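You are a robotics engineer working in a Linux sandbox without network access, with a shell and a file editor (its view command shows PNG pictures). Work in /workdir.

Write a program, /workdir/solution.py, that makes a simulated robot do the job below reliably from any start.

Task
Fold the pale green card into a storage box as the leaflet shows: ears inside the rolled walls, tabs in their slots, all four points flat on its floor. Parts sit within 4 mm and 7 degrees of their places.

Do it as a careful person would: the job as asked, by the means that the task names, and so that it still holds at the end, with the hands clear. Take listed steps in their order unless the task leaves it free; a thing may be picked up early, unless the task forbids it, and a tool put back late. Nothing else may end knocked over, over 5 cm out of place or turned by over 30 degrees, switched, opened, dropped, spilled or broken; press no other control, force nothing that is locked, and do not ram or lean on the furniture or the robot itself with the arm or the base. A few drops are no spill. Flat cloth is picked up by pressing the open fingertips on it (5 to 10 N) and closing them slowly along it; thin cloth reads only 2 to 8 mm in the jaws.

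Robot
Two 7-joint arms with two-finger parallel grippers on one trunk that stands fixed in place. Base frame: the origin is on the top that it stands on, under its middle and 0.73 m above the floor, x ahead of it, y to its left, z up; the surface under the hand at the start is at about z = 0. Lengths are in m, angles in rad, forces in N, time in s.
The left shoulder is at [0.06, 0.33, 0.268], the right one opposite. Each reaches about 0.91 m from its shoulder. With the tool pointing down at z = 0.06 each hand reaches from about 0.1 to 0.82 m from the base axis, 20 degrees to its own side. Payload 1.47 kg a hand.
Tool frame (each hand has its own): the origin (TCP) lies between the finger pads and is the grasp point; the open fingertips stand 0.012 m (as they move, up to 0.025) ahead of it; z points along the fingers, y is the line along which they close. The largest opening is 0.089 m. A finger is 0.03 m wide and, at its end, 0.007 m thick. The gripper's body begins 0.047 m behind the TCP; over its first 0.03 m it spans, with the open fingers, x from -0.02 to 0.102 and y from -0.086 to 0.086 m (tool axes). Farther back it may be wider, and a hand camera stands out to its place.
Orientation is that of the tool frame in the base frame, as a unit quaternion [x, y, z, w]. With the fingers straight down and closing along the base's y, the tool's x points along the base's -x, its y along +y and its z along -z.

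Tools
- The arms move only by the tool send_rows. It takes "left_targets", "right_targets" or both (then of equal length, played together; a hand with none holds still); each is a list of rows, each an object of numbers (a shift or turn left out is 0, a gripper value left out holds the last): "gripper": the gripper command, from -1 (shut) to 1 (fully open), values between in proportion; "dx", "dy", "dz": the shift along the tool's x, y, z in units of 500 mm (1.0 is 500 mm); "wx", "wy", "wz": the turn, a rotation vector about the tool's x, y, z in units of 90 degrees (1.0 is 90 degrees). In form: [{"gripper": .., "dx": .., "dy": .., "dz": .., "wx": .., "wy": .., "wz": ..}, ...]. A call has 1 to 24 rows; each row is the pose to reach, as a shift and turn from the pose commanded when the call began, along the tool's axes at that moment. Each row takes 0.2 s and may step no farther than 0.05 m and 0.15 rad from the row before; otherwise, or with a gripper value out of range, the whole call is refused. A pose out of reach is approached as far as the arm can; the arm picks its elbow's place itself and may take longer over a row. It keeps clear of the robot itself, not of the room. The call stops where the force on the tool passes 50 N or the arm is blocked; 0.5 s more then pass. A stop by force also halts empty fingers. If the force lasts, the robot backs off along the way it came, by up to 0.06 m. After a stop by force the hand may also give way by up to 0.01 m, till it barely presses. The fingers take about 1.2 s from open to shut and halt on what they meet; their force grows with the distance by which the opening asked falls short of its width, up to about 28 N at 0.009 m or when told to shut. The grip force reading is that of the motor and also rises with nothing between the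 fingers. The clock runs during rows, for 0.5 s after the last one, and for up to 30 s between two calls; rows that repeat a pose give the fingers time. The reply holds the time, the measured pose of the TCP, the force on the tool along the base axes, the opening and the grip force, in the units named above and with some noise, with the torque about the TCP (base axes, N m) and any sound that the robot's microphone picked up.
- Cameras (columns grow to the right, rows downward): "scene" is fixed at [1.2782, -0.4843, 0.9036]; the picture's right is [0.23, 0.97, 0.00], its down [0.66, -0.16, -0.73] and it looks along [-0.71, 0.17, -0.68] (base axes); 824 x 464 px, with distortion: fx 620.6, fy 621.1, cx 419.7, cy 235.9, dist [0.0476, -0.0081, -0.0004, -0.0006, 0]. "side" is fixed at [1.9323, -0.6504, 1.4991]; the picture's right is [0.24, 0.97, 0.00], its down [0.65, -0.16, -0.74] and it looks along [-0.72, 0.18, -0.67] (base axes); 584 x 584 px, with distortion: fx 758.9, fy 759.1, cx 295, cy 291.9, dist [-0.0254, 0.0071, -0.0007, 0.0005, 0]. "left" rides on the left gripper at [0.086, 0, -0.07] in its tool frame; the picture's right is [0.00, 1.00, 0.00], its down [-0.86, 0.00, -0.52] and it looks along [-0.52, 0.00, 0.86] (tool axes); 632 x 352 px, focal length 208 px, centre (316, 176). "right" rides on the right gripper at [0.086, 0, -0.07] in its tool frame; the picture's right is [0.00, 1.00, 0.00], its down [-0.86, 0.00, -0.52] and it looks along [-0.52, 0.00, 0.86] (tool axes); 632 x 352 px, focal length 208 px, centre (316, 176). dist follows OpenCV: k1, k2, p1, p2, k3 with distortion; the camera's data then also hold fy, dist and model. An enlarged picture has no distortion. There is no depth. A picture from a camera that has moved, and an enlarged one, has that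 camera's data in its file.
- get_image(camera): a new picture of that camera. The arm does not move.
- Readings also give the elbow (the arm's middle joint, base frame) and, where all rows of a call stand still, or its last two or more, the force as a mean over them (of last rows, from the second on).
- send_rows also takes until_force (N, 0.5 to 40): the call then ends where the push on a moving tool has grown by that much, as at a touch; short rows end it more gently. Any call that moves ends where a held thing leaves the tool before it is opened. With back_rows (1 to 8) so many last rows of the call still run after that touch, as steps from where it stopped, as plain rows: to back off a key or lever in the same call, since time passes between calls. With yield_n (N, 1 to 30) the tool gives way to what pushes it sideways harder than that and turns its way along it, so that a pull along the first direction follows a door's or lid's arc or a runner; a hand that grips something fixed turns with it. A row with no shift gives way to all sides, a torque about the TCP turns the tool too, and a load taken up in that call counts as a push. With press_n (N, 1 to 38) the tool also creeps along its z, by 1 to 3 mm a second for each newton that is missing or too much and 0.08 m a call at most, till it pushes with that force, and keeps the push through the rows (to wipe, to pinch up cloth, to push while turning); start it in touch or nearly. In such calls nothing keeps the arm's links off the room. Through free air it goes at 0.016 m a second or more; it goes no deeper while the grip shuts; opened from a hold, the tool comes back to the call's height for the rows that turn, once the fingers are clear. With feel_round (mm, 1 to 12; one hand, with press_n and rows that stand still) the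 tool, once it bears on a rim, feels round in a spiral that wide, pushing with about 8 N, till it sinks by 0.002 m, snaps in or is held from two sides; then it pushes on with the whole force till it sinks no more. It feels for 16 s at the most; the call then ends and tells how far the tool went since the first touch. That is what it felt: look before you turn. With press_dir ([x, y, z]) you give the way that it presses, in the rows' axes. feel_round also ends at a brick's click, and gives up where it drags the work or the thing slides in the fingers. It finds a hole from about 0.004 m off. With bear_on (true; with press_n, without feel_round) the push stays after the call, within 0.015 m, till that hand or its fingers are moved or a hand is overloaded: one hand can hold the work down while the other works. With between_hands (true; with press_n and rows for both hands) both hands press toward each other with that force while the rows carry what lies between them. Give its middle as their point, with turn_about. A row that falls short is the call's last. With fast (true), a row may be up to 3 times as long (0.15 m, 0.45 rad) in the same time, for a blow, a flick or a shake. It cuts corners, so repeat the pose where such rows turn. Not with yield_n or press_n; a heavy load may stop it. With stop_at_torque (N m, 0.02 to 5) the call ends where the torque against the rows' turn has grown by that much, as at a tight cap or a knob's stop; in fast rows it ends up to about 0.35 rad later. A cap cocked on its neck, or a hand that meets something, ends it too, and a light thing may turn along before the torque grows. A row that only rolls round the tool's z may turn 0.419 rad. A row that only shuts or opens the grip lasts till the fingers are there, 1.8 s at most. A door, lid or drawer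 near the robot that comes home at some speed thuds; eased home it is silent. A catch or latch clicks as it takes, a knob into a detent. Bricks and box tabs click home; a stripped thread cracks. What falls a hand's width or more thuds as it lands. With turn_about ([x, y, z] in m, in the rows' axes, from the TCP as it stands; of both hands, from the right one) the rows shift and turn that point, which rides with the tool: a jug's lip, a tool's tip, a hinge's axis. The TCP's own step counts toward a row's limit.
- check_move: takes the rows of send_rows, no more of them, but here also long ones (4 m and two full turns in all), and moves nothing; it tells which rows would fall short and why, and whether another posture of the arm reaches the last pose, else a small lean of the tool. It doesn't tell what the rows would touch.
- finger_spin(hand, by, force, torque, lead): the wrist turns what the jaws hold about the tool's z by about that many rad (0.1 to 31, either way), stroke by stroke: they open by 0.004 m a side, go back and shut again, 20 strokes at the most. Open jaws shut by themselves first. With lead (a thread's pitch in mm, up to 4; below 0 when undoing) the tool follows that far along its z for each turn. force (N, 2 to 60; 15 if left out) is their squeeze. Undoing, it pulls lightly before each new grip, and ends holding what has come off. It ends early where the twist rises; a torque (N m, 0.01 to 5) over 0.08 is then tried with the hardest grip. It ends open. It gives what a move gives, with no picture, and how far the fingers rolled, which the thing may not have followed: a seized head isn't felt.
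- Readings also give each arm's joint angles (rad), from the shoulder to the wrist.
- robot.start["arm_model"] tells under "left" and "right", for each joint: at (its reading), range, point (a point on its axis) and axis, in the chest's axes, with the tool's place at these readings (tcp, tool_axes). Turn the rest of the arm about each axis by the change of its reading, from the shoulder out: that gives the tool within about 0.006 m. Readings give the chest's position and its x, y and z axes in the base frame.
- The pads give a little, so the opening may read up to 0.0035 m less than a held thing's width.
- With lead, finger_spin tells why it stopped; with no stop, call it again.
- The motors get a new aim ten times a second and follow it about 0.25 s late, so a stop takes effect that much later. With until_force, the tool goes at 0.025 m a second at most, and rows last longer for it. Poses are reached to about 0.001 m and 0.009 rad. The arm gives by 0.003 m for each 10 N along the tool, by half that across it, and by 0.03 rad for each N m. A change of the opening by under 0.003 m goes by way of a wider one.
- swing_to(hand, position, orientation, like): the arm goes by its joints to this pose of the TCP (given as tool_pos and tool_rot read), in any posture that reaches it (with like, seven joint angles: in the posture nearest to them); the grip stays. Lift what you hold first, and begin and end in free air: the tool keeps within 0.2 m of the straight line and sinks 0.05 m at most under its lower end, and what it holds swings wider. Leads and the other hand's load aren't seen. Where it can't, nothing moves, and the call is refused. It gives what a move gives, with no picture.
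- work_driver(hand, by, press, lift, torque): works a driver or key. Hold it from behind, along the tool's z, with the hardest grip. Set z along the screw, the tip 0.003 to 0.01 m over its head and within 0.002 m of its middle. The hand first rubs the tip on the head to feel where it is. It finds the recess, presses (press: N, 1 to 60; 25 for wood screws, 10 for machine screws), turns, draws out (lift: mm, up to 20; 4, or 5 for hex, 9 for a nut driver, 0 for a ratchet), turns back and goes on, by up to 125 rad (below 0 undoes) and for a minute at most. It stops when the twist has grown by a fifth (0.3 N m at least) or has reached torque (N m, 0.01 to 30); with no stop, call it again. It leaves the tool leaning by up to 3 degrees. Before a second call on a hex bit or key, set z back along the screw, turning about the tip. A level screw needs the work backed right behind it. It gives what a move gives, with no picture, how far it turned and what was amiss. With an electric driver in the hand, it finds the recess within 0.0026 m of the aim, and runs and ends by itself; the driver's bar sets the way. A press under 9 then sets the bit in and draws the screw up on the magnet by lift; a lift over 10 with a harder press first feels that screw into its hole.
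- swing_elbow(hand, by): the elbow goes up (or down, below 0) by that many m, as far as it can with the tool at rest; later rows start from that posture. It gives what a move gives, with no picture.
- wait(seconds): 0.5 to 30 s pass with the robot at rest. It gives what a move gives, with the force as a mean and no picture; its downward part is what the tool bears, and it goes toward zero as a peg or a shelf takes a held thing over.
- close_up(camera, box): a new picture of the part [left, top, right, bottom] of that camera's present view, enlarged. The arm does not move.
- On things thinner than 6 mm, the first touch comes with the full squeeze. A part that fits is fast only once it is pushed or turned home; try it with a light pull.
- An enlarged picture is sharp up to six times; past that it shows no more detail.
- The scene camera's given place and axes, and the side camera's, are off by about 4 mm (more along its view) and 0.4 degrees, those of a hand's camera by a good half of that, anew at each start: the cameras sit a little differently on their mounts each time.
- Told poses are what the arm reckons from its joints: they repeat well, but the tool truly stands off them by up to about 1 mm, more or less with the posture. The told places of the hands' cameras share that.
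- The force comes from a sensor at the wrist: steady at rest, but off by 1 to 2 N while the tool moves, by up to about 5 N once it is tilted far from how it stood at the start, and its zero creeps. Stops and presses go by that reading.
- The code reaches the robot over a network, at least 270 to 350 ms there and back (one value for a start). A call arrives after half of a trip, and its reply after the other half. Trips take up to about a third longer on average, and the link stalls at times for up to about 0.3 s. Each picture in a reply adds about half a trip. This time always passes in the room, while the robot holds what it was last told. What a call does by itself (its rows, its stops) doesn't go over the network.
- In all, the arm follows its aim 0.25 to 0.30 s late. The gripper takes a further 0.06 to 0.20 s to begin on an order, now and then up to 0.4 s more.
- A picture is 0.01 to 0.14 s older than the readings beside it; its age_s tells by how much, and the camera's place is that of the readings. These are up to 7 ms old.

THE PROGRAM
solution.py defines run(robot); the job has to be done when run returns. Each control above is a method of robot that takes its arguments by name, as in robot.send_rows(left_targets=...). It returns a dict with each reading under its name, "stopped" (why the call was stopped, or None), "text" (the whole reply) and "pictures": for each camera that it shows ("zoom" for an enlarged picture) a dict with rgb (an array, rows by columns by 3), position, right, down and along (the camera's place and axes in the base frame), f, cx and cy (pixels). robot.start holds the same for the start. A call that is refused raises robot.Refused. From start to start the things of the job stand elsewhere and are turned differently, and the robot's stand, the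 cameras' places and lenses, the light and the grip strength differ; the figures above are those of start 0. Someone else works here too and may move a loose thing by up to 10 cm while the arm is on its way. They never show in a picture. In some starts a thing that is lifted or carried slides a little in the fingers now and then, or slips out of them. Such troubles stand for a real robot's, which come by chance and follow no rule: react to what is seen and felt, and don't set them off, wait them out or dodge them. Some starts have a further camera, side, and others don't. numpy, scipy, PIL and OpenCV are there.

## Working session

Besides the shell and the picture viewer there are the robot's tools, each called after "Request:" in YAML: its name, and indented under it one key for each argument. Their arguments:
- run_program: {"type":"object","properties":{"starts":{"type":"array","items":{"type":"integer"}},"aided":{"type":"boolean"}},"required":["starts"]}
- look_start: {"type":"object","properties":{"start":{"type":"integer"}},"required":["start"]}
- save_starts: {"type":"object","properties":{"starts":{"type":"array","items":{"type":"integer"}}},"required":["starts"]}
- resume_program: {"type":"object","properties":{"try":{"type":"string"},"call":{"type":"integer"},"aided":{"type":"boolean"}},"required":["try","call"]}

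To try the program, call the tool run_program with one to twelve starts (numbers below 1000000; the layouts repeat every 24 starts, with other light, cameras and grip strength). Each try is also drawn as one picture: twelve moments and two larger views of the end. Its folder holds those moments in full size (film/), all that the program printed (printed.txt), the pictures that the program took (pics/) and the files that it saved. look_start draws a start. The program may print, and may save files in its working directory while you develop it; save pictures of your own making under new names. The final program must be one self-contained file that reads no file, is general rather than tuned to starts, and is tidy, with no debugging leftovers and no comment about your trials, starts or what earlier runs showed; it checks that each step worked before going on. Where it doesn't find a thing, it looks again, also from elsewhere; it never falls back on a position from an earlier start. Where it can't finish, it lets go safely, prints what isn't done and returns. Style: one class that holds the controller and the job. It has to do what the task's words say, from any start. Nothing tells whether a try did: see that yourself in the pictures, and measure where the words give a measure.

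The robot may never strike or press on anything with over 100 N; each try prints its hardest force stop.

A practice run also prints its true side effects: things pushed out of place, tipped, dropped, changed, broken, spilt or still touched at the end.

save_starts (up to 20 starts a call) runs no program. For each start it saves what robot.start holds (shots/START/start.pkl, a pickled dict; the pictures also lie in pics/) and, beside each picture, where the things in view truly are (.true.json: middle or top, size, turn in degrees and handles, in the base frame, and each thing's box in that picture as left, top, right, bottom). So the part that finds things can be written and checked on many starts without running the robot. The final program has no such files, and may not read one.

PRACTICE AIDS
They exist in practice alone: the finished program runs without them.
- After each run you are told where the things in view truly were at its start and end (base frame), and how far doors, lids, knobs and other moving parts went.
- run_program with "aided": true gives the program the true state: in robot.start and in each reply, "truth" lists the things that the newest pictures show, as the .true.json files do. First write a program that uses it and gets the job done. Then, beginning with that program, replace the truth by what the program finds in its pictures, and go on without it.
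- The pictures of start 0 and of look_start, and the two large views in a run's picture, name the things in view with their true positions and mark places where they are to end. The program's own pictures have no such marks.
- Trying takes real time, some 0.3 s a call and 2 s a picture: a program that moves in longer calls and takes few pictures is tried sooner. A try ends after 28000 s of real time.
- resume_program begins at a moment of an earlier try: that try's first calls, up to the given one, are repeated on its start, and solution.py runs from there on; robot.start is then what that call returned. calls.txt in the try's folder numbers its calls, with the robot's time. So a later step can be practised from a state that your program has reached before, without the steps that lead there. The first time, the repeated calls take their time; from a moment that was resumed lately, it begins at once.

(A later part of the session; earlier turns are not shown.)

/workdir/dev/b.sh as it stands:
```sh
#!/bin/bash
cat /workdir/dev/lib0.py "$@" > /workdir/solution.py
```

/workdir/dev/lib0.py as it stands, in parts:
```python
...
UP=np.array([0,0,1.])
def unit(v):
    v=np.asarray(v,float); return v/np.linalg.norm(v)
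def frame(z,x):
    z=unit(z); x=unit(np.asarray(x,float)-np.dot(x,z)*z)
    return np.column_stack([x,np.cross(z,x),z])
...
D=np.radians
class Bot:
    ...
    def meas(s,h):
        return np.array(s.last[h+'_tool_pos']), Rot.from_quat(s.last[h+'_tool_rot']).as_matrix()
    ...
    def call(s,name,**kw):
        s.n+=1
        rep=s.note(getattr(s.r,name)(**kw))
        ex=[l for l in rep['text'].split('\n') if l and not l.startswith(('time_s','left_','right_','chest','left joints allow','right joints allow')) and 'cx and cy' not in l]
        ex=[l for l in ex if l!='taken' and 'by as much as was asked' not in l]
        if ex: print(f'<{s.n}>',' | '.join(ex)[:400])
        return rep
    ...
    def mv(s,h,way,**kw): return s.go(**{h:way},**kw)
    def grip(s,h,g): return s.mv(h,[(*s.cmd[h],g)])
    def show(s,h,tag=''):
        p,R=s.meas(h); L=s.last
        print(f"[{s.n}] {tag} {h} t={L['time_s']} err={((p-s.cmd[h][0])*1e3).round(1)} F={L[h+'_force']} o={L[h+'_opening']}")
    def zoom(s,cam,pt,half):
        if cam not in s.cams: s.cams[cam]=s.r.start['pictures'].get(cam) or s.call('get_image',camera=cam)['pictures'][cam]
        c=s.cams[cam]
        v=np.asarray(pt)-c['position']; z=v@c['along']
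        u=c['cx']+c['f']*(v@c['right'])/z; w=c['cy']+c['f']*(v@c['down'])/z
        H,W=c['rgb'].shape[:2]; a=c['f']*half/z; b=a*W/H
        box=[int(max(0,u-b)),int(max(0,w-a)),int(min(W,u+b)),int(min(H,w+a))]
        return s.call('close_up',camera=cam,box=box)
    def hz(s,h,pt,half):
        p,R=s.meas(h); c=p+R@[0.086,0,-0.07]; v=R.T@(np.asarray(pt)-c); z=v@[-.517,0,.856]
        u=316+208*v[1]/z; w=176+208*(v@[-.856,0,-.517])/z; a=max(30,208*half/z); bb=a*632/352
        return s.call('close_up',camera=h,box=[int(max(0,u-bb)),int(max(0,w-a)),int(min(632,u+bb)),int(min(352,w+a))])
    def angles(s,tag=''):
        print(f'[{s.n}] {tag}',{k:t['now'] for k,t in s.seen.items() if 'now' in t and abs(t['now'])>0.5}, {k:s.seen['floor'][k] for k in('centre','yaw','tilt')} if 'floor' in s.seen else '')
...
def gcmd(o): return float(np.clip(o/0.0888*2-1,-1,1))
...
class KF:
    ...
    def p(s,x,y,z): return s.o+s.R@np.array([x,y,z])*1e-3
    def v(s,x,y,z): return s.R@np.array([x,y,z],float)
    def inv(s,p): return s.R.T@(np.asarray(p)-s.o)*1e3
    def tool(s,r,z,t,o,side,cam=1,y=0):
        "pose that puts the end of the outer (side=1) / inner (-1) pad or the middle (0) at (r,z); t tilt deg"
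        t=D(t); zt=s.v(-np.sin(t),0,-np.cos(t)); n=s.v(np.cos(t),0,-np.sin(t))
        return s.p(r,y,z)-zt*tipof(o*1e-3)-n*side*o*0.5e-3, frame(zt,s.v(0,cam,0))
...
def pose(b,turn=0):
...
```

View /workdir/pics/leaf.png

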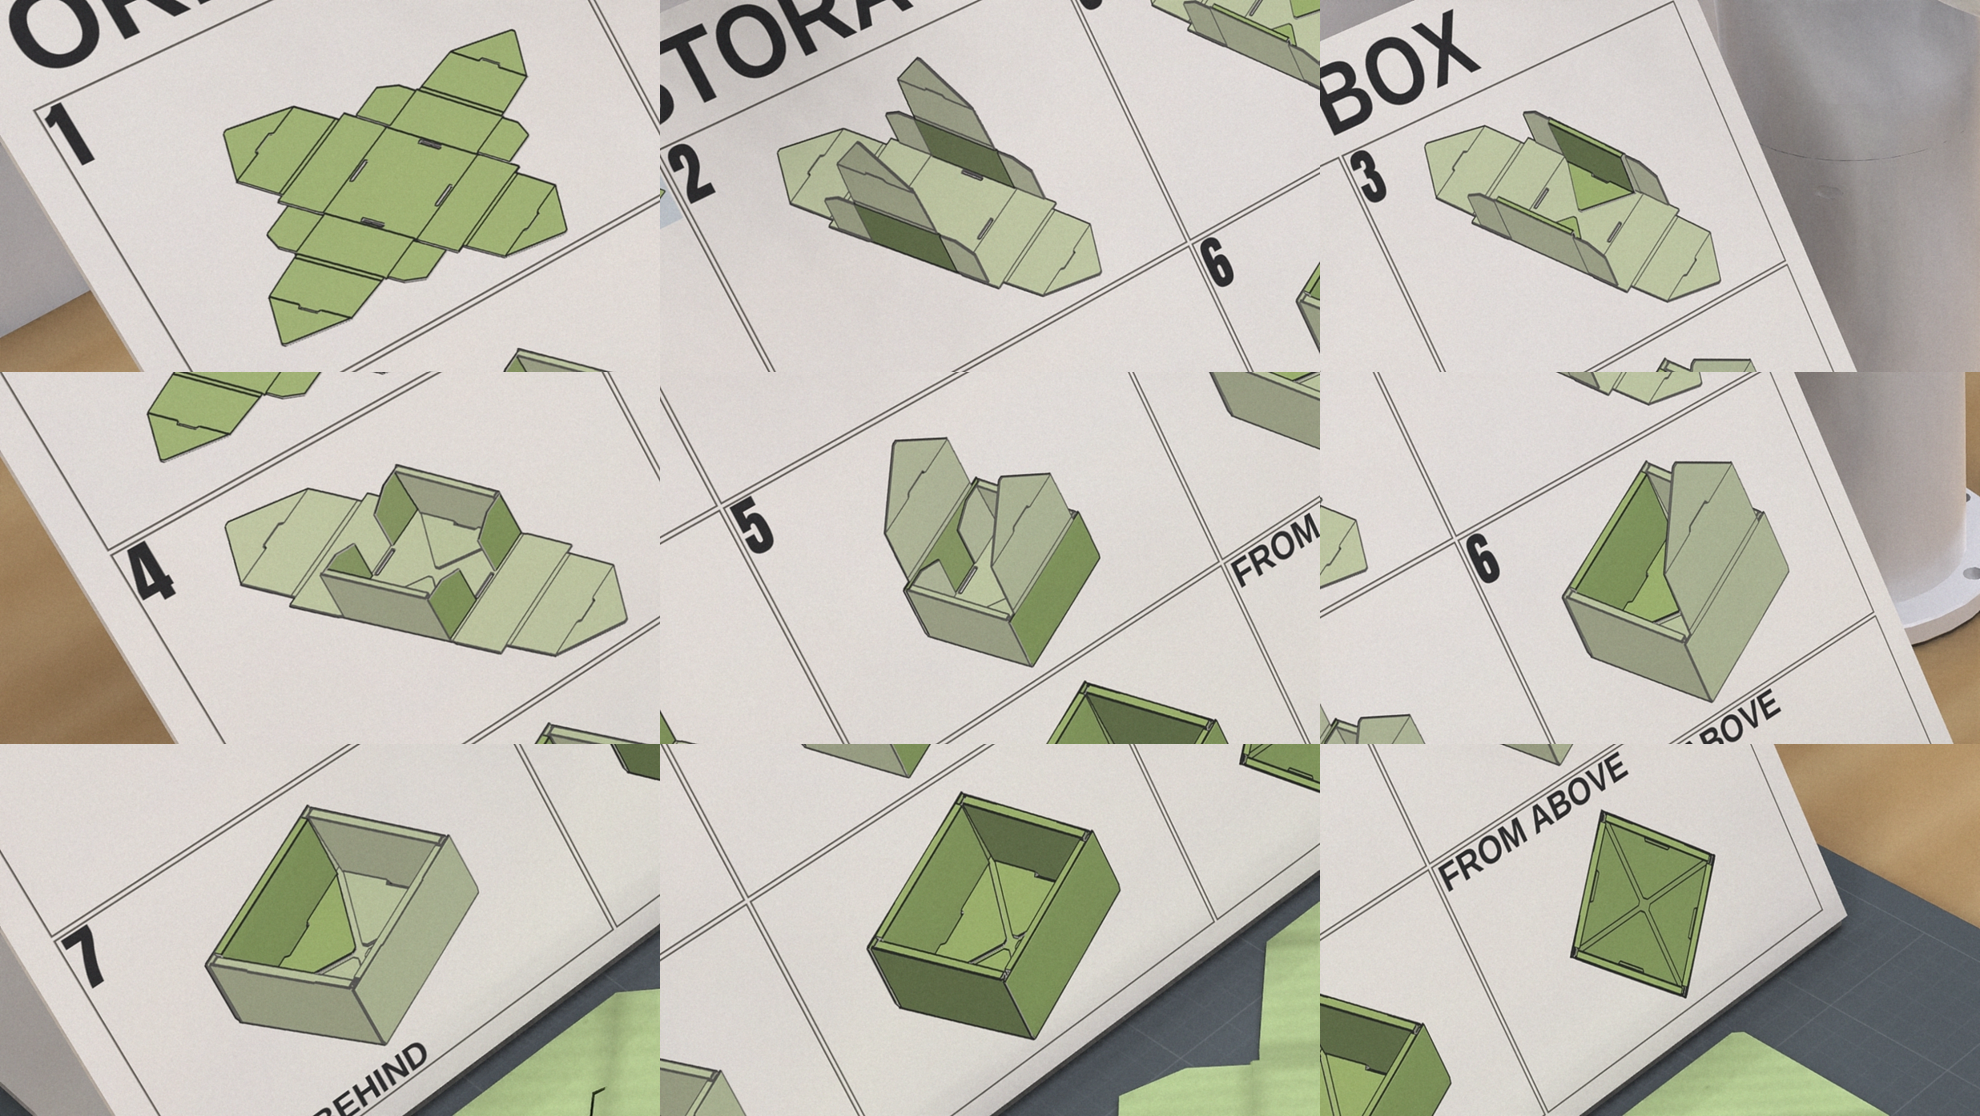

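View /workdir/start0/pics/000_scene.png

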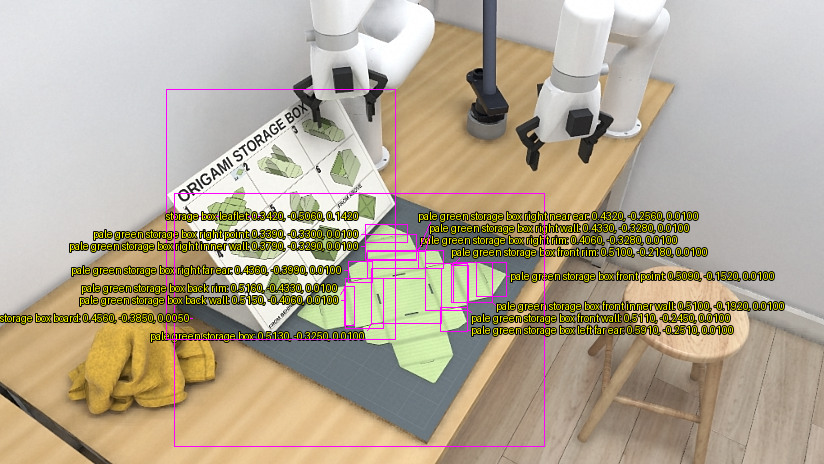

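```bash
cd /workdir; cat > dev/e26.py <<'EOF'
def run(robot):
    b=Bot(robot); W,H='left','right'
    K=KF([0.385,0.437],D(89)); cam=-1
    def look(tag,x=40,z=25,half=0.05):
        b.hz(W,K.p(x,0,z),half); b.angles(tag); p,R=b.meas(W); print('   F',(K.R.T@np.array(b.last[W+'_force'])).round(1),b.last[W+'_opening'],b.last[W+'_gripper_force'],K.inv(p+R[:,2]*0.025).round(1))
    w=lambda r,z,o=88:(*K.tool(r,z,0,o,-1,cam),gcmd(o*1e-3))
    for z in (1,0,-1,-2):
        b.mv(W,[w(49,z,7)[:2]]*3); look(f'z{z}')
    b.mv(W,[w(42,8,25)]*4); look('open')
    b.mv(W,[w(35,10,45)]*2+[w(35,120,45)]); look('up',half=0.08)
EOF
dev/b.sh dev/e26.py
```

```text
(no output)
```

Request:
resume_program:
  try: "038_start1"
  call: 67
  aided: true

```text
start 1: the program ran to its end; ended at 132 s after 12 calls; force stops 0; side effects: none; picture: runs/039_start1/film.png
truly, at the start (base frame, m): pale green storage box middle [0.385, 0.436, 0.01], turned -91.0 degrees; pale green storage box left wall middle [0.386, 0.516, 0.01], turned to -0.0 degrees (shut 90.0, open 0.0); pale green storage box left rim middle [0.386, 0.543, 0.01], turned to -0.0 degrees (shut 90.0, open 0.0); pale green storage box left near ear middle [0.458, 0.514, 0.01], turned to -0.0 degrees (shut 90.0, open 0.0); pale green storage box left inner wall middle [0.387, 0.569, 0.01], turned to -0.0 degrees (shut 90.0, open 0.0); pale green storage box back wall middle [0.465, 0.435, 0.01], turned to -0.0 degrees (shut 90.0, open 0.0); pale green storage box left far ear middle [0.314, 0.516, 0.01], turned to -0.0 degrees (shut 90.0, open 0.0); pale green storage box back rim middle [0.492, 0.434, 0.01], turned to -0.0 degrees (shut 90.0, open 0.0); pale green storage box left point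 middle [0.387, 0.61, 0.01], turned to -0.0 degrees (shut -90.0, open 0.0); pale green storage box front wall middle [0.305, 0.437, 0.01], turned to -0.0 degrees (shut 90.0, open 0.0); pale green storage box back inner wall middle [0.519, 0.434, 0.01], turned to -0.0 degrees (shut 90.0, open 0.0); storage box board middle [0.442, 0.377, 0.005], turned -136.0 degrees; pale green storage box front rim middle [0.277, 0.437, 0.01], turned to -0.0 degrees (shut 90.0, open 0.0); pale green storage box right wall middle [0.384, 0.356, 0.01], turned to -0.0 degrees (shut 90.0, open 0.0); pale green storage box right far ear middle [0.456, 0.355, 0.01], turned to -0.0 degrees (shut 90.0, open 0.0); pale green storage box front inner wall middle [0.251, 0.438, 0.01], turned to -0.0 degrees (shut 90.0, open 0.0)
truly, at the end (base frame, m): pale green storage box middle [0.386, 0.437, 0.01], turned -91.0 degrees; pale green storage box left rim middle [0.387, 0.49, 0.06], turned to 93.2 degrees (shut 90.0, open 0.0); pale green storage box left inner wall middle [0.387, 0.487, 0.036], turned to 86.0 degrees (shut 90.0, open 0.0); pale green storage box left wall middle [0.387, 0.492, 0.035], turned to 89.4 degrees (shut 90.0, open 0.0); pale green storage box left far ear middle [0.315, 0.494, 0.034], turned to 0.7 degrees (shut 90.0, open 0.0); pale green storage box left near ear middle [0.459, 0.491, 0.034], turned to 0.7 degrees (shut 90.0, open 0.0); pale green storage box left point middle [0.387, 0.47, 0.012], turned to -88.3 degrees (shut -90.0, open 0.0); pale green storage box front wall middle [0.306, 0.439, 0.01], turned to 0.1 degrees (shut 90.0, open 0.0); pale green storage box back wall middle [0.466, 0.436, 0.01], turned to 0.1 degrees (shut 90.0, open 0.0);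 pale green storage box front rim middle [0.278, 0.439, 0.01], turned to -0.0 degrees (shut 90.0, open 0.0); pale green storage box back rim middle [0.493, 0.435, 0.01], turned to -0.0 degrees (shut 90.0, open 0.0); pale green storage box right wall middle [0.384, 0.357, 0.01], turned to 0.0 degrees (shut 90.0, open 0.0); storage box board middle [0.442, 0.377, 0.005], turned -136.0 degrees; pale green storage box front inner wall middle [0.252, 0.44, 0.01], turned to -0.0 degrees (shut 90.0, open 0.0); pale green storage box back inner wall middle [0.52, 0.434, 0.01], turned to -0.0 degrees (shut 90.0, open 0.0); pale green storage box right near ear middle [0.312, 0.359, 0.01], turned to 0.1 degrees (shut 90.0, open 0.0)
truly, parts that move: pale green storage box left wall turns from 90 (shut) to 0 (open) degrees: -0 at the start, -0 to 93.2 on the way, 89.4 at the end; pale green storage box left rim turns from 90 (shut) to 0 (open) degrees: -0 at the start, -0 to 95.6 on the way, 93.2 at the end; pale green storage box left near ear turns from 90 (shut) to 0 (open) degrees: -0 at the start, -0 to 0.7 on the way, 0.7 at the end; pale green storage box left inner wall turns from 90 (shut) to 0 (open) degrees: -0 at the start, -0 to 133.4 on the way, 86 at the end; pale green storage box back wall turns from 90 (shut) to 0 (open) degrees: -0 at the start, -0 to 0.1 on the way, 0.1 at the end; pale green storage box left far ear turns from 90 (shut) to 0 (open) degrees: -0 at the start, -0 to 0.7 on the way, 0.7 at the end; pale green storage box back rim turns from 90 (shut) to 0 (open) degrees: -0 at the start, -0 to -0 on the way, -0 at the end; pale green storage box left point turns from -90 (shut) to 0 (open) degrees: -0 at the start, -90.8 to -0 on the way, -88.3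 at the end
<1> heard: click
[2] z1 {'left wall': 89.5, 'left inner wall': 85.4, 'left rim': 94.4, 'left point': -89.1, 'left near ear': 0.7, 'left far ear': 0.7} {'centre': [0.385, 0.437, 0.01], 'yaw': -91.0, 'tilt': 0}
   F [-0.8  3.  12.6] 0.0059 14.1 [53.6 -0.5  3.5]
[4] z0 {'left inner wall': 86.0, 'left wall': 89.4, 'left rim': 95.5, 'left point': -90.8, 'left near ear': 0.7, 'left far ear': 0.7} {'centre': [0.386, 0.437, 0.01], 'yaw': -91.0, 'tilt': 0}
   F [-1.3  4.1 15.1] 0.0057 6.3 [53.5 -0.8  3.5]
OFF left 0.0047875635899956755 [-0.873, 0.058, 0.408, 2.635, -0.056, 0.45, -0.435]
[6] z-1 {'left inner wall': 86.0, 'left wall': 89.4, 'left rim': 95.5, 'left point': -90.8, 'left near ear': 0.7, 'left far ear': 0.7} {'centre': [0.386, 0.437, 0.01], 'yaw': -91.0, 'tilt': 0}
   F [-1.7  4.9 17.7] 0.0057 6.5 [53.6 -1.1  3.4]
OFF left 0.005367070585804629 [-0.871, 0.063, 0.408, 2.63, -0.063, 0.456, -0.424]
[8] z-2 {'left inner wall': 86.0, 'left wall': 89.4, 'left rim': 95.6, 'left point': -90.8, 'left near ear': 0.7, 'left far ear': 0.7} {'centre': [0.386, 0.437, 0.01], 'yaw': -91.0, 'tilt': 0}
   F [-1.7  8.6 32. ] 0.0057 6.8 [53.2 -1.2  3. ]
OFF left 0.008177676456278767 [-0.873, 0.07, 0.403, 2.635, -0.063, 0.438, -0.429]
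[10] open {'left wall': 89.4, 'left inner wall': 85.9, 'left rim': 95.5, 'left point': -90.8, 'left near ear': 0.7, 'left far ear': 0.7} {'centre': [0.386, 0.437, 0.01], 'yaw': -91.0, 'tilt': 0}
   F [ 0.6 -3.2  8.7] 0.0267 1.1 [54.  -1.2 -0.1]
OFF left 0.005232539177170859 [-0.946, -0.272, 0.471, 2.538, 0.161, 0.864, -0.609]
[12] up {'left rim': 93.2, 'left inner wall': 86.0, 'left wall': 89.4, 'left far ear': 0.7, 'left near ear': 0.7, 'left point': -88.3} {'centre': [0.386, 0.437, 0.01], 'yaw': -91.0, 'tilt': 0}
   F [ 0.4 -0.1  0.2] 0.0448 0.0 [ 56.4   3.3 114.3]
```

```bash
cd /workdir
cat dev/e6.py; tail -5 runs/039_start1/calls.txt; ls runs/039_start1/pics runs/039_start1/film; python3 - <<'EOF'
import json
d=json.load(open('/workdir/shots/1/pics/000_scene.true.json'))
for t in (d if isinstance(d,list) else d.get('things',d)):
    if 'ear' in t['name'] and 'left' in t['name'] or t['name'].endswith('left wall'): print(t)
EOF
```

```text
def run(robot):
    b=Bot(robot); W,H='left','right'
    T=b.truth; K=KF(T['floor']['centre'],D(T['floor']['yaw']+180))
    J=lambda h: print(h,b.last[h+'_joint angles'],b.last[h+'_elbow'])
    def look(tag,half=0.09,z=50,x=50):
        b.zoom('scene',K.p(x,0,z),half); b.angles(tag)
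    cam=1
    b.mv(W,[(*K.tool(215,150,4,60,1,cam),gcmd(0.06))]); J(W)
    # holder
    az=unit([0.06,-0.33,0]-K.o*[1,1,0]); t=D(40)
    zt=-az*np.sin(t)-UP*np.cos(t); RH=frame(zt,-np.cross(UP,az))
    hp=lambda z: K.p(-35,0,z)-zt*0.0244
    b.mv(H,[([0.25,0.0,0.35],b.cmd[H][1],-1)])
    swing(b,H,[0.29,0.2,0.25],RH)
    b.mv(H,[(hp(100)+0.03*az,RH)]); J(H); b.show(H)
    b.call('get_image',camera='scene'); b.angles(); K=KF(T['floor']['centre'],D(T['floor']['yaw']+180))
    b.mv(H,[(hp(22),RH)]); J(H); b.show(H)
    b.mv(H,[(hp(0),RH)],until_force=2,step=0.001); b.show(H)
    b.mv(H,[b.cmd[H]]*4,press_n=6,press_dir=list(map(float,RH.T@-UP)),bear_on=True); b.show(H)
    b.mv(W,[K.tool(212,8,4,60,1,cam)]); J(W); b.show(W)
    b.mv(W,[K.tool(212,-5,4,60,1,cam)],until_force=1.5,step=0.001); b.show(W)
    dz=(b.meas(W)[0]-K.tool(212,0,4,60,1,cam)[0])[2]*1e3; print('dz',dz)
    z0=dz+0.3
    b.mv(W,[K.tool(206,z0,4,60,1,cam)]*2)
    b.mv(W,[K.tool(196,z0,4,60,1,cam)],until_force=1.5,step=0.0005); b.show(W)
    r0=K.inv(b.meas(W)[0]-K.tool(0,z0,4,60,1,cam)[0]+K.o)[0]; print('r0',r0)
    look('edge',x=150,z=10)
    L=r0-55
    def arc(a,dr,t): return K.tool(55+(L-dr)*np.cos(D(a)),z0+(L-dr)*np.sin(D(a)),t,60,1,cam)
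    b.mv(W,[arc(0,0.6,4),arc(2,0.9,4),arc(5,1.5,10),arc(10,3,20)],step=0.003,turn=0.04); b.show(W); look('a10',x=150)
    b.mv(W,[arc(15,4.5,28),arc(20,7,30),arc(30,14,30)],step=0.006,turn=0.06); b.show(W); look('a30',x=130)
    b.mv(W,[arc(40,20,30),arc(50,24,28),arc(58,25,20)],step=0.008,turn=0.06); b.show(W); look('a58',x=100,z=80)
    b.grip(W,-1); b.show(W); look('pinch',x=90,z=80)
    b.call('get_image',camera=W)
75 127.7 s close_up
76 129.6 s send_rows
77 129.9 s close_up
78 131.9 s send_rows
79 132.2 s close_up
runs/039_start1/film:
00_105s.png
01_105s.png
02_111s.png
03_111s.png
04_117s.png
05_117s.png
06_124s.png
07_124s.png
08_132s.png
09_132s.png
10_132s.png
11_132s.png

runs/039_start1/pics:
095_zoom.json
095_zoom.png
097_zoom.json
097_zoom.png
100_zoom.json
100_zoom.png
102_zoom.json
102_zoom.png
104_zoom.json
104_zoom.png
106_zoom.json
106_zoom.png
109_zoom.json
109_zoom.png
{'name': 'pale green storage box left wall', 'centre': [0.386, 0.516, 0.01], 'moves': 'turns', 'axis': [1.0, -0.01, 0.0], 'pivot': [0.386, 0.491, 0.01], 'now': -0.0, 'shut_open': [90.0, 0.0], 'box': [376, 279, 459, 331]}
{'name': 'pale green storage box left near ear', 'centre': [0.458, 0.514, 0.01], 'handles': [[0.47, 0.504, 0.01]], 'moves': 'turns', 'axis': [-0.01, -1.0, 0.0], 'pivot': [0.438, 0.516, 0.01], 'now': -0.0, 'shut_open': [90.0, 0.0], 'box': [348, 300, 385, 334]}
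{'name': 'pale green storage box left far ear', 'centre': [0.314, 0.516, 0.01], 'handles': [[0.301, 0.512, 0.01]], 'moves': 'turns', 'axis': [0.01, 1.0, 0.0], 'pivot': [0.333, 0.517, 0.01], 'now': -0.0, 'shut_open': [90.0, 0.0], 'box': [447, 273, 483, 309]}
```

View /workdir/runs/039_start1/film.png

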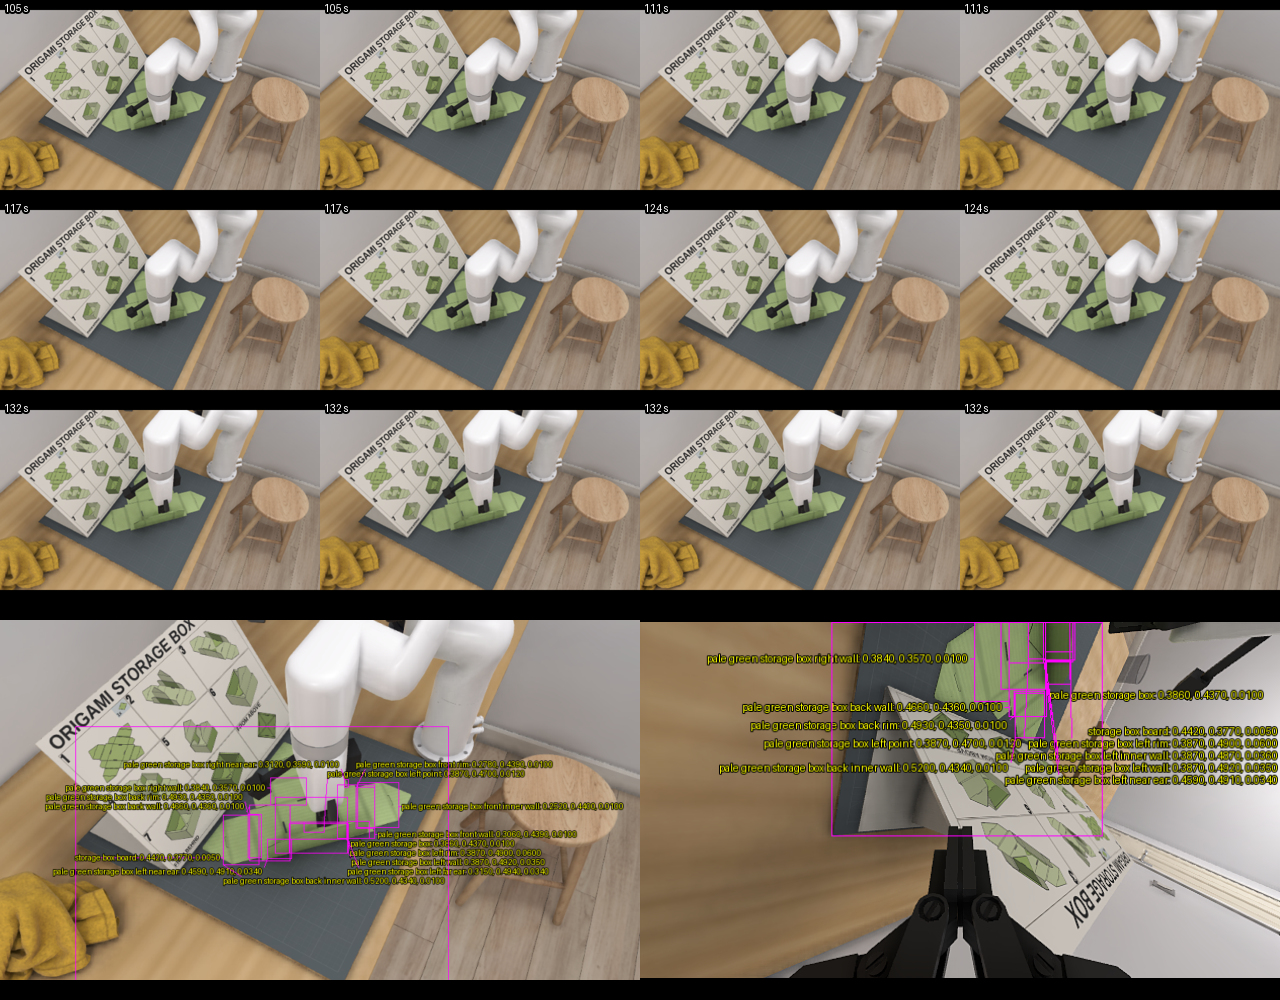

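```bash
cd /workdir; cat > dev/e27.py <<'EOF'
def run(robot):
    b=Bot(robot); W,H='left','right'
    K=KF([0.386,0.437],D(89)); cam=-1
    def look(tag,x=40,y=50,z=25,half=0.06):
        b.hz(W,K.p(x,y,z),half); b.angles(tag); print('   F',(K.R.T@np.array(b.last[W+'_force'])).round(1),b.last[W+'_opening'])
    az=unit([0.06,-0.33,0]-K.o*[1,1,0]); t=D(40)
    zt=-az*np.sin(t)-UP*np.cos(t); RH=frame(zt,-np.cross(UP,az))
    hp=lambda z: K.p(-40,-25,z)-zt*0.0244
    print(b.cmd[H], RH)
    def fin(a,z=12,gap=0,rad=28):
        a=D(a); e=np.array([-np.sin(a),np.cos(a),0]); n=np.array([-np.cos(a),-np.sin(a),0])
        c=np.array([55,52.5,z])+e*rad-n*(16+gap)
        a2=min(a,D(90)); n2=np.array([-np.cos(a),-np.sin(a),0])
        return K.p(*c)+UP*0.0244,frame(-UP,-K.v(*n2))
    b.mv(W,[(*fin(0,120,6),-1)]); print(b.last['left_joint angles'])
    b.mv(H,[(hp(100)+0.03*az,RH),(hp(22),RH)])
    b.mv(H,[(hp(0),RH)],until_force=2,step=0.001); b.show(H)
    b.mv(H,[b.cmd[H]]*4,press_n=6,press_dir=list(map(float,RH.T@-UP)),bear_on=True); b.show(H)
    b.mv(W,[fin(0,12,6)]*2); look('down')
    b.mv(W,[fin(a) for a in range(0,91,6)]+[fin(90)]*8); look('90'); print(b.last['left_joint angles'])
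    b.mv(W,[fin(90,12,30)]*8); look('back')
    for a in (100,110,120,130):
        b.mv(W,[fin(a-10),fin(a-5)]+[fin(a)]*8); look(str(a))
        if np.linalg.norm(b.last[W+'_force'])>7: break
    b.mv(W,[fin(100),fin(90),fin(90,12,30)]+[fin(90,12,30)]*8); look('back')
    b.call('wait',seconds=10); look('later')
EOF
dev/b.sh dev/e27.py
```

```text
(no output)
```

Request:
resume_program:
  try: "039_start1"
  call: 79
  aided: true

```text
start 1: the program ran to its end; ended at 186 s after 22 calls; force stops 0; side effects: storage is still touched; picture: runs/040_start1/film.png
truly, at the start (base frame, m): pale green storage box middle [0.385, 0.436, 0.01], turned -91.0 degrees; pale green storage box left wall middle [0.386, 0.516, 0.01], turned to -0.0 degrees (shut 90.0, open 0.0); pale green storage box left rim middle [0.386, 0.543, 0.01], turned to -0.0 degrees (shut 90.0, open 0.0); pale green storage box left near ear middle [0.458, 0.514, 0.01], turned to -0.0 degrees (shut 90.0, open 0.0); pale green storage box left inner wall middle [0.387, 0.569, 0.01], turned to -0.0 degrees (shut 90.0, open 0.0); pale green storage box back wall middle [0.465, 0.435, 0.01], turned to -0.0 degrees (shut 90.0, open 0.0); pale green storage box left far ear middle [0.314, 0.516, 0.01], turned to -0.0 degrees (shut 90.0, open 0.0); pale green storage box back rim middle [0.492, 0.434, 0.01], turned to -0.0 degrees (shut 90.0, open 0.0); pale green storage box left point middle [0.387, 0.61, 0.01], turned to -0.0 degrees (shut -90.0, open 0.0); pale green storage box front wall middle [0.305, 0.437, 0.01], turned to -0.0 degrees (shut 90.0, open 0.0); pale green storage box back inner wall middle [0.519, 0.434, 0.01], turned to -0.0 degrees (shut 90.0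, open 0.0); storage box board middle [0.442, 0.377, 0.005], turned -136.0 degrees; pale green storage box front rim middle [0.277, 0.437, 0.01], turned to -0.0 degrees (shut 90.0, open 0.0); pale green storage box right wall middle [0.384, 0.356, 0.01], turned to -0.0 degrees (shut 90.0, open 0.0); pale green storage box right far ear middle [0.456, 0.355, 0.01], turned to -0.0 degrees (shut 90.0, open 0.0); pale green storage box front inner wall middle [0.251, 0.438, 0.01], turned to -0.0 degrees (shut 90.0, open 0.0)
truly, at the end (base frame, m): pale green storage box middle [0.397, 0.443, 0.01], turned -96.0 degrees; pale green storage box right wall middle [0.39, 0.364, 0.01], turned to 0.2 degrees (shut 90.0, open 0.0); pale green storage box front rim middle [0.29, 0.454, 0.01], turned to -0.0 degrees (shut 90.0, open 0.0); pale green storage box front inner wall middle [0.264, 0.456, 0.01], turned to -0.0 degrees (shut 90.0, open 0.0); pale green storage box front wall middle [0.318, 0.451, 0.01], turned to 0.1 degrees (shut 90.0, open 0.0); storage box board middle [0.443, 0.377, 0.005], turned -136.0 degrees; pale green storage box right rim middle [0.387, 0.336, 0.01], turned to -0.0 degrees (shut 90.0, open 0.0); pale green storage box left far ear middle [0.339, 0.489, 0.035], turned to 60.6 degrees (shut 90.0, open 0.0); pale green storage box right far ear middle [0.461, 0.357, 0.01], turned to 0.1 degrees (shut 90.0, open 0.0); pale green storage box front point middle [0.224, 0.46, 0.01], turned to -0.0 degrees (shut -90.0, open 0.0); pale green storage box right inner wall middle [0.384, 0.31, 0.01], turned to -0.0 degrees (shut 90.0, open 0.0); pale green storage box right near ear middle [0.318, 0.371, 0.01], turned to 0.1 degrees (shut 90.0, open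 0.0); pale green storage box back wall middle [0.477, 0.436, 0.01], turned to 0.0 degrees (shut 90.0, open 0.0); pale green storage box left point middle [0.401, 0.476, 0.012], turned to -85.4 degrees (shut -90.0, open 0.0); pale green storage box left inner wall middle [0.402, 0.494, 0.036], turned to 86.5 degrees (shut 90.0, open 0.0); pale green storage box back rim middle [0.504, 0.433, 0.01], turned to 0.1 degrees (shut 90.0, open 0.0)
truly, parts that move: pale green storage box left wall turns from 90 (shut) to 0 (open) degrees: -0 at the start, -0 to 89.5 on the way, 86.9 at the end; pale green storage box left rim turns from 90 (shut) to 0 (open) degrees: -0 at the start, -0 to 95.6 on the way, 92.8 at the end; pale green storage box left near ear turns from 90 (shut) to 0 (open) degrees: -0 at the start, -0 to 0.7 on the way, 0.7 at the end; pale green storage box left inner wall turns from 90 (shut) to 0 (open) degrees: -0 at the start, -0 to 104 on the way, 86.5 at the end; pale green storage box back wall turns from 90 (shut) to 0 (open) degrees: -0 at the start, -0 to 0.1 on the way, 0 at the end; pale green storage box left far ear turns from 90 (shut) to 0 (open) degrees: -0 at the start, -0 to 104 on the way, 60.6 at the end; pale green storage box back rim turns from 90 (shut) to 0 (open) degrees: -0 at the start, -0 to 0.1 on the way, 0.1 at the end; pale green storage box left point turns from -90 (shut) to 0 (open) degrees: -0 at the start, -90.8 to -0 on the way, -85.4 at the end
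(array([0.3792, 0.0878, 0.2278]), array([[-0.9205,  0.2985,  0.2521],
       [ 0.3907,  0.7068,  0.5897],
       [-0.0022,  0.6413, -0.7673]])) [[-0.9203  0.2997  0.2514]
 [ 0.3912  0.705   0.5916]
 [ 0.      0.6428 -0.766 ]]
[-1.229, -0.536, 0.576, 2.691, 0.354, 0.944, 0.623]
[3]  right t=144.0 err=[-0.9  1.   0. ] F=[0.5, 0.5, 0.6] o=0.0
[4]  right t=145.6 err=[0. 0. 0.] F=[-0.9, -2.8, 6.6] o=0.0
[6] down {'left far ear': 0.7, 'left wall': 89.4, 'left rim': 93.1, 'left inner wall': 86.0, 'left point': -88.3} {'centre': [0.386, 0.437, 0.01], 'yaw': -91.0, 'tilt': 0}
   F [0.2 0.  0.3] 0.0
[8] 90 {'left far ear': 89.8, 'left inner wall': 86.1, 'left rim': 93.1, 'left wall': 89.2, 'left point': -88.0} {'centre': [0.386, 0.438, 0.01], 'yaw': -91.0, 'tilt': 0}
   F [0.4 1.1 0.3] 0.0
[-1.436, -0.351, 1.089, 2.848, 0.621, 0.55, 2.199]
[10] back {'left far ear': 48.0, 'left point': -88.0, 'left inner wall': 86.1, 'left rim': 93.1} {'centre': [0.386, 0.438, 0.01], 'yaw': -91.0, 'tilt': 0}
   F [-0.   0.4  0.2] 0.0
[12] 100 {'left far ear': 98.7, 'left inner wall': 86.2, 'left rim': 93.0, 'left wall': 88.6, 'left point': -87.5} {'centre': [0.386, 0.438, 0.01], 'yaw': -91.0, 'tilt': 0}
   F [0.3 0.9 0.5] 0.0
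[14] 110 {'left far ear': 103.7, 'left inner wall': 86.2, 'left point': -87.4, 'left rim': 93.0, 'left wall': 88.6} {'centre': [0.388, 0.438, 0.01], 'yaw': -93.0, 'tilt': 0}
   F [1.  2.7 0.2] 0.0
[16] 120 {'left far ear': 104.0, 'left inner wall': 86.2, 'left point': -87.1, 'left rim': 93.0, 'left wall': 88.4} {'centre': [0.392, 0.44, 0.01], 'yaw': -95.0, 'tilt': 0}
   F [0.1 3.9 0.5] 0.0
[18] 130 {'left far ear': 103.6, 'left point': -85.5, 'left inner wall': 86.4, 'left rim': 92.8, 'left wall': 86.9} {'centre': [0.397, 0.443, 0.01], 'yaw': -96.0, 'tilt': 0}
   F [-0.2  1.3  0.8] 0.0
[20] back {'left far ear': 60.6, 'left point': -85.5, 'left inner wall': 86.4} {'centre': [0.397, 0.443, 0.01], 'yaw': -96.0, 'tilt': 0}
   F [-0.   0.2  0.3] 0.0
[22] later {'left far ear': 60.6, 'left point': -85.4, 'left inner wall': 86.5} {'centre': [0.397, 0.443, 0.01], 'yaw': -96.0, 'tilt': 0}
   F [-0.2  0.2  0.4] 0.0
```

```bash
cd /workdir
tail -2 runs/040_start1/calls.txt
cat > dev/e28.py <<'EOF'
def run(robot):
    b=Bot(robot); W,H='left','right'
    K=KF([0.397,0.443],D(84))
    p,R=b.cmd[H]; RH=R
    b.mv(H,[(p+[0,0,0.01],R),(p-R[:,2]*0.15,R),(p+[0.0,-0.3,0.2],R)])
    p,R=b.cmd[W]; b.mv(W,[(p+[0,0,0.1],R)])
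    g=lambda K,z:K.tool(52.5,z,0,7,0,-1)
    b.mv(W,[(*g(K,100),gcmd(0.04)),g(K,100),g(K,28)]); print(b.last['left_joint angles'])
    b.grip(W,-1); b.show(W)
    way=[g(K,36)]+[g(KF([0.351,0.49],D(a)),36) for a in range(84,-2,-5)]+[g(KF([0.385,0.436],D(-1)),36),g(KF([0.385,0.436],D(-1)),28)]
    b.mv(W,way,step=0.02); b.show(W); print(b.last['left_joint angles'])
    b.grip(W,gcmd(0.04)); K1=KF([0.385,0.436],D(-1)); b.mv(W,[g(K1,120)])
    b.zoom('scene',K1.p(0,0,0),0.15); b.angles('moved')
    K=pose(b,90); print(K.o,np.degrees(K.ang))
    az=unit([0.06,-0.33,0]-K.o*[1,1,0]); t=D(40)
    zt=-az*np.sin(t)-UP*np.cos(t); RH=frame(zt,-np.cross(UP,az))
    hp=lambda z: K.p(-35,15,z)-zt*0.0244
    def fin(r,z,y=3.5):
        R=frame(-UP,K.v(1,0,0))
        return K.p(r,y,z)-R[:,2]*0.0244+0.015*R[:,0],R
    b.mv(W,[(*fin(210,120),-1)]); print(b.last['left_joint angles'])
    b.mv(H,[(hp(100)+0.03*az,RH),(hp(22),RH)])
    b.mv(H,[(hp(0),RH)],until_force=2,step=0.001); b.show(H)
    b.mv(H,[b.cmd[H]]*4,press_n=8,press_dir=list(map(float,RH.T@-UP)),bear_on=True); b.show(H)
    def look(tag,x=60,y=-30,z=20,half=0.09):
        b.zoom('scene',K.p(x,y,z),half); b.angles(tag); print('   F',(K.R.T@np.array(b.last[W+'_force'])).round(1),b.last[W+'_opening'])
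    b.mv(W,[fin(210,6)])
    b.mv(W,[fin(210,-5)],until_force=1.5,step=0.001)
    dz=(b.cmd[W][0]-fin(210,0)[0])[2]*1e3; print('dz',dz)
    b.mv(W,[fin(207,dz+3)]+[fin(207,dz-0.3)]*4+[fin(200.5,dz-0.3)]*3,step=0.002)
    b.mv(W,[fin(x,dz+z) for x,z in ((200.3,2),(200,5),(199.3,10),(198,16),(196,22),(193.5,28),(190.5,34),(189,36),(189,36))],step=0.008); look('curl',x=150,y=0)
    b.mv(W,[fin(196,30),fin(206,25)],step=0.01)
    cam=-1
    pad=lambda r,z,o=60: (*K.tool(r,z,0,o,1,cam),gcmd(o*1e-3))
    p,R=b.cmd[W]
    b.mv(W,[(p+[0,0.005,0.05],R),pad(209,50),pad(209,50),pad(207,12),pad(206,6),pad(206,6)]); print(b.last['left_joint angles'])
    b.mv(W,[pad(*a) for a in ((199,6),(196,12),(191,18),(184,23),(174,22),(166,17),(160,13),(158.5,13))],step=0.004)
    b.mv(W,[pad(158.5,13,o) for o in (50,40,30,20,10) for _ in range(2)]+[pad(157,13,0)]*5); look('pinch',x=150,y=0)
    e=lambda a:np.array([np.cos(D(a)),np.sin(D(a))])
    at=lambda c:K.tool(c[0],c[1]+d,0,0,0,cam)
    d=0
    b.mv(W,[at((157,1))],until_force=2,step=0.001); d=(b.cmd[W][0]-at((157,1))[0])[2]*1e3; print('d',d)
    ar=lambda a,r:at(np.array([105,1])+r*e(a))
    b.mv(W,[ar(a,52+min(a,30)/30) for a in range(5,66,5)]+[ar(65,53)]*3); look('65')
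    b.mv(W,[ar(a,r) for a,r in ((68,50),(71,48),(74,46),(77,44)) for _ in range(3)]); look('snap')
    br=lambda a:at(np.array([110,1])+46*e(a))
    b.mv(W,[br(a) for a in (90,95,100,105)]+[br(105)]*5); look('B')
    up=lambda a,L=72:at(np.array([55,1])+L*e(a))
    for a,L in ((52,65),(60,68),(70,71),(80,72),(90,72),(100,72),(115,72),(130,70)):
        b.mv(W,[up(a,L)]*3,step=0.004); look(f'up{a}')
EOF
dev/b.sh dev/e28.py
```

```text
100 185.3 s wait
101 185.7 s close_up
```

Request:
resume_program:
  try: "040_start1"
  call: 101
  aided: true

```text
start 1: the program ran to its end; ended at 275 s after 46 calls; force stops 0; side effects: storage is still touched; storage front point is still touched; picture: runs/041_start1/film.png
truly, at the start (base frame, m): pale green storage box middle [0.385, 0.436, 0.01], turned -91.0 degrees; pale green storage box left wall middle [0.386, 0.516, 0.01], turned to -0.0 degrees (shut 90.0, open 0.0); pale green storage box left rim middle [0.386, 0.543, 0.01], turned to -0.0 degrees (shut 90.0, open 0.0); pale green storage box left near ear middle [0.458, 0.514, 0.01], turned to -0.0 degrees (shut 90.0, open 0.0); pale green storage box left inner wall middle [0.387, 0.569, 0.01], turned to -0.0 degrees (shut 90.0, open 0.0); pale green storage box back wall middle [0.465, 0.435, 0.01], turned to -0.0 degrees (shut 90.0, open 0.0); pale green storage box left far ear middle [0.314, 0.516, 0.01], turned to -0.0 degrees (shut 90.0, open 0.0); pale green storage box back rim middle [0.492, 0.434, 0.01], turned to -0.0 degrees (shut 90.0, open 0.0); pale green storage box left point middle [0.387, 0.61, 0.01], turned to -0.0 degrees (shut -90.0, open 0.0); pale green storage box front wall middle [0.305, 0.437, 0.01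], turned to -0.0 degrees (shut 90.0, open 0.0); pale green storage box back inner wall middle [0.519, 0.434, 0.01], turned to -0.0 degrees (shut 90.0, open 0.0); storage box board middle [0.442, 0.377, 0.005], turned -136.0 degrees; pale green storage box front rim middle [0.277, 0.437, 0.01], turned to -0.0 degrees (shut 90.0, open 0.0); pale green storage box right wall middle [0.384, 0.356, 0.01], turned to -0.0 degrees (shut 90.0, open 0.0); pale green storage box right far ear middle [0.456, 0.355, 0.01], turned to -0.0 degrees (shut 90.0, open 0.0); pale green storage box front inner wall middle [0.251, 0.438, 0.01], turned to -0.0 degrees (shut 90.0, open 0.0)
truly, at the end (base frame, m): pale green storage box middle [0.401, 0.443, 0.01], turned -95.0 degrees; pale green storage box front point middle [0.387, 0.445, 0.078], turned to -91.4 degrees (shut -90.0, open 0.0); pale green storage box front inner wall middle [0.363, 0.447, 0.063], turned to 71.5 degrees (shut 90.0, open 0.0); storage box board middle [0.443, 0.377, 0.005], turned -136.0 degrees; pale green storage box left point middle [0.404, 0.473, 0.05], turned to -59.0 degrees (shut -90.0, open 0.0); pale green storage box front rim middle [0.339, 0.449, 0.062], turned to 30.6 degrees (shut 90.0, open 0.0); pale green storage box back wall middle [0.481, 0.436, 0.01], turned to 0.7 degrees (shut 90.0, open 0.0); pale green storage box right wall middle [0.394, 0.364, 0.01], turned to 0.1 degrees (shut 90.0, open 0.0); pale green storage box right far ear middle [0.466, 0.358, 0.011], turned to 1.4 degrees (shut 90.0, open 0.0); pale green storage box front wall middle [0.342, 0.449, 0.035], turned to 80.0 degrees (shut 90.0, open 0.0); pale green storage box left inner wall middle [0.407, 0.508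, 0.045], turned to 86.6 degrees (shut 90.0, open 0.0); pale green storage box back rim middle [0.508, 0.434, 0.011], turned to 0.0 degrees (shut 90.0, open 0.0); pale green storage box left far ear middle [0.351, 0.506, 0.041], turned to 82.2 degrees (shut 90.0, open 0.0); pale green storage box right rim middle [0.391, 0.336, 0.01], turned to -0.1 degrees (shut 90.0, open 0.0); pale green storage box left wall middle [0.408, 0.515, 0.028], turned to 47.2 degrees (shut 90.0, open 0.0); pale green storage box left rim middle [0.409, 0.531, 0.049], turned to 61.8 degrees (shut 90.0, open 0.0)
truly, parts that move: pale green storage box left wall turns from 90 (shut) to 0 (open) degrees: -0 at the start, -0 to 89.4 on the way, 47.2 at the end; pale green storage box left rim turns from 90 (shut) to 0 (open) degrees: -0 at the start, -0 to 93.2 on the way, 61.8 at the end; pale green storage box left near ear turns from 90 (shut) to 0 (open) degrees: -0 at the start, -0 to 0.7 on the way, 0.6 at the end; pale green storage box left inner wall turns from 90 (shut) to 0 (open) degrees: -0 at the start, -0 to 88.1 on the way, 86.6 at the end; pale green storage box back wall turns from 90 (shut) to 0 (open) degrees: -0 at the start, -0 to 1.9 on the way, 0.7 at the end; pale green storage box left far ear turns from 90 (shut) to 0 (open) degrees: -0 at the start, -0 to 104 on the way, 82.2 at the end; pale green storage box back rim turns from 90 (shut) to 0 (open) degrees: -0 at the start, -0 to 0.1 on the way, 0 at the end; pale green storage box left point turns from -90 (shut) to 0 (open) degrees: -0 at the start, -88.3 to -0 on the way, -59 at the end
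{'front point': -15.5, 'front inner wall': 88.0, 'left point': -85.0, 'left far ear': 60.5, 'front rim': 17.3, 'left inner wall': 86.6, 'left wall': 86.5, 'left rim': 92.6} {'centre': [0.4, 0.444, 0.01], 'yaw': -96.0, 'tilt': 0}
   F [ 0.  -1.5  4.3] 0.0019
[34] up60 {'front point': -19.1, 'front inner wall': 72.6, 'left point': -85.0, 'front rim': 25.3, 'left far ear': 60.5, 'front wall': 11.3, 'left inner wall': 86.6, 'left wall': 86.5, 'left rim': 92.6} {'centre': [0.4, 0.444, 0.01], 'yaw': -95.0, 'tilt': 0}
   F [ 1.  -2.2 -0.6] 0.0019
[36] up70 {'front point': -26.2, 'front inner wall': 68.5, 'left point': -78.7, 'front rim': 25.8, 'left far ear': 62.5, 'front wall': 22.3, 'left inner wall': 87.9, 'left wall': 80.9, 'left rim': 91.3} {'centre': [0.4, 0.444, 0.01], 'yaw': -95.0, 'tilt': 0}
   F [ 1.3 -0.3 -0.7] 0.0019
[38] up80 {'front point': -37.1, 'front inner wall': 70.6, 'back wall': 1.9, 'right far ear': 1.8, 'left point': -77.4, 'front rim': 30.6, 'left far ear': 63.1, 'front wall': 24.7, 'left inner wall': 88.1, 'left wall': 79.8, 'left near ear': 0.6} {'centre': [0.401, 0.444, 0.012], 'yaw': -95.0, 'tilt': 2}
   F [ 4.5 -2.1 -4.3] 0.0019
[40] up90 {'front point': -46.1, 'front inner wall': 65.7, 'back wall': 0.8, 'left point': -66.6, 'right far ear': 1.4, 'front rim': 29.1, 'front wall': 41.8, 'left far ear': 60.5, 'left inner wall': 78.1, 'left wall': 54.7, 'left near ear': 0.6} {'centre': [0.401, 0.443, 0.01], 'yaw': -95.0, 'tilt': 0}
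   F [ 1.7 -2.2  0.1] 0.0019
[42] up100 {'front point': -56.7, 'front inner wall': 67.0, 'back wall': 0.8, 'left point': -66.6, 'front rim': 29.1, 'right far ear': 1.4, 'front wall': 51.2, 'left far ear': 62.3, 'left inner wall': 78.1, 'left wall': 53.4, 'left near ear': 0.6} {'centre': [0.401, 0.443, 0.01], 'yaw': -95.0, 'tilt': 0}
   F [ 1.7 -2.3  0.4] 0.0019
[44] up115 {'front point': -73.2, 'front inner wall': 68.3, 'left point': -66.6, 'back wall': 0.8, 'front rim': 29.4, 'right far ear': 1.4, 'front wall': 66.1, 'left inner wall': 78.0, 'left far ear': 72.2, 'left wall': 48.7, 'left rim': 56.7} {'centre': [0.401, 0.443, 0.01], 'yaw': -95.0, 'tilt': 0}
   F [ 1.3 -1.4  0.9] 0.0019
[46] up130 {'front point': -91.4, 'front inner wall': 71.5, 'left point': -59.0, 'front rim': 30.6, 'back wall': 0.7, 'right far ear': 1.4, 'front wall': 80.0, 'left inner wall': 86.6, 'left far ear': 82.1, 'left wall': 47.2, 'left rim': 61.8} {'centre': [0.401, 0.443, 0.01], 'yaw': -95.0, 'tilt': 0}
   F [ 1.5 -2.6  1.2] 0.0019
```

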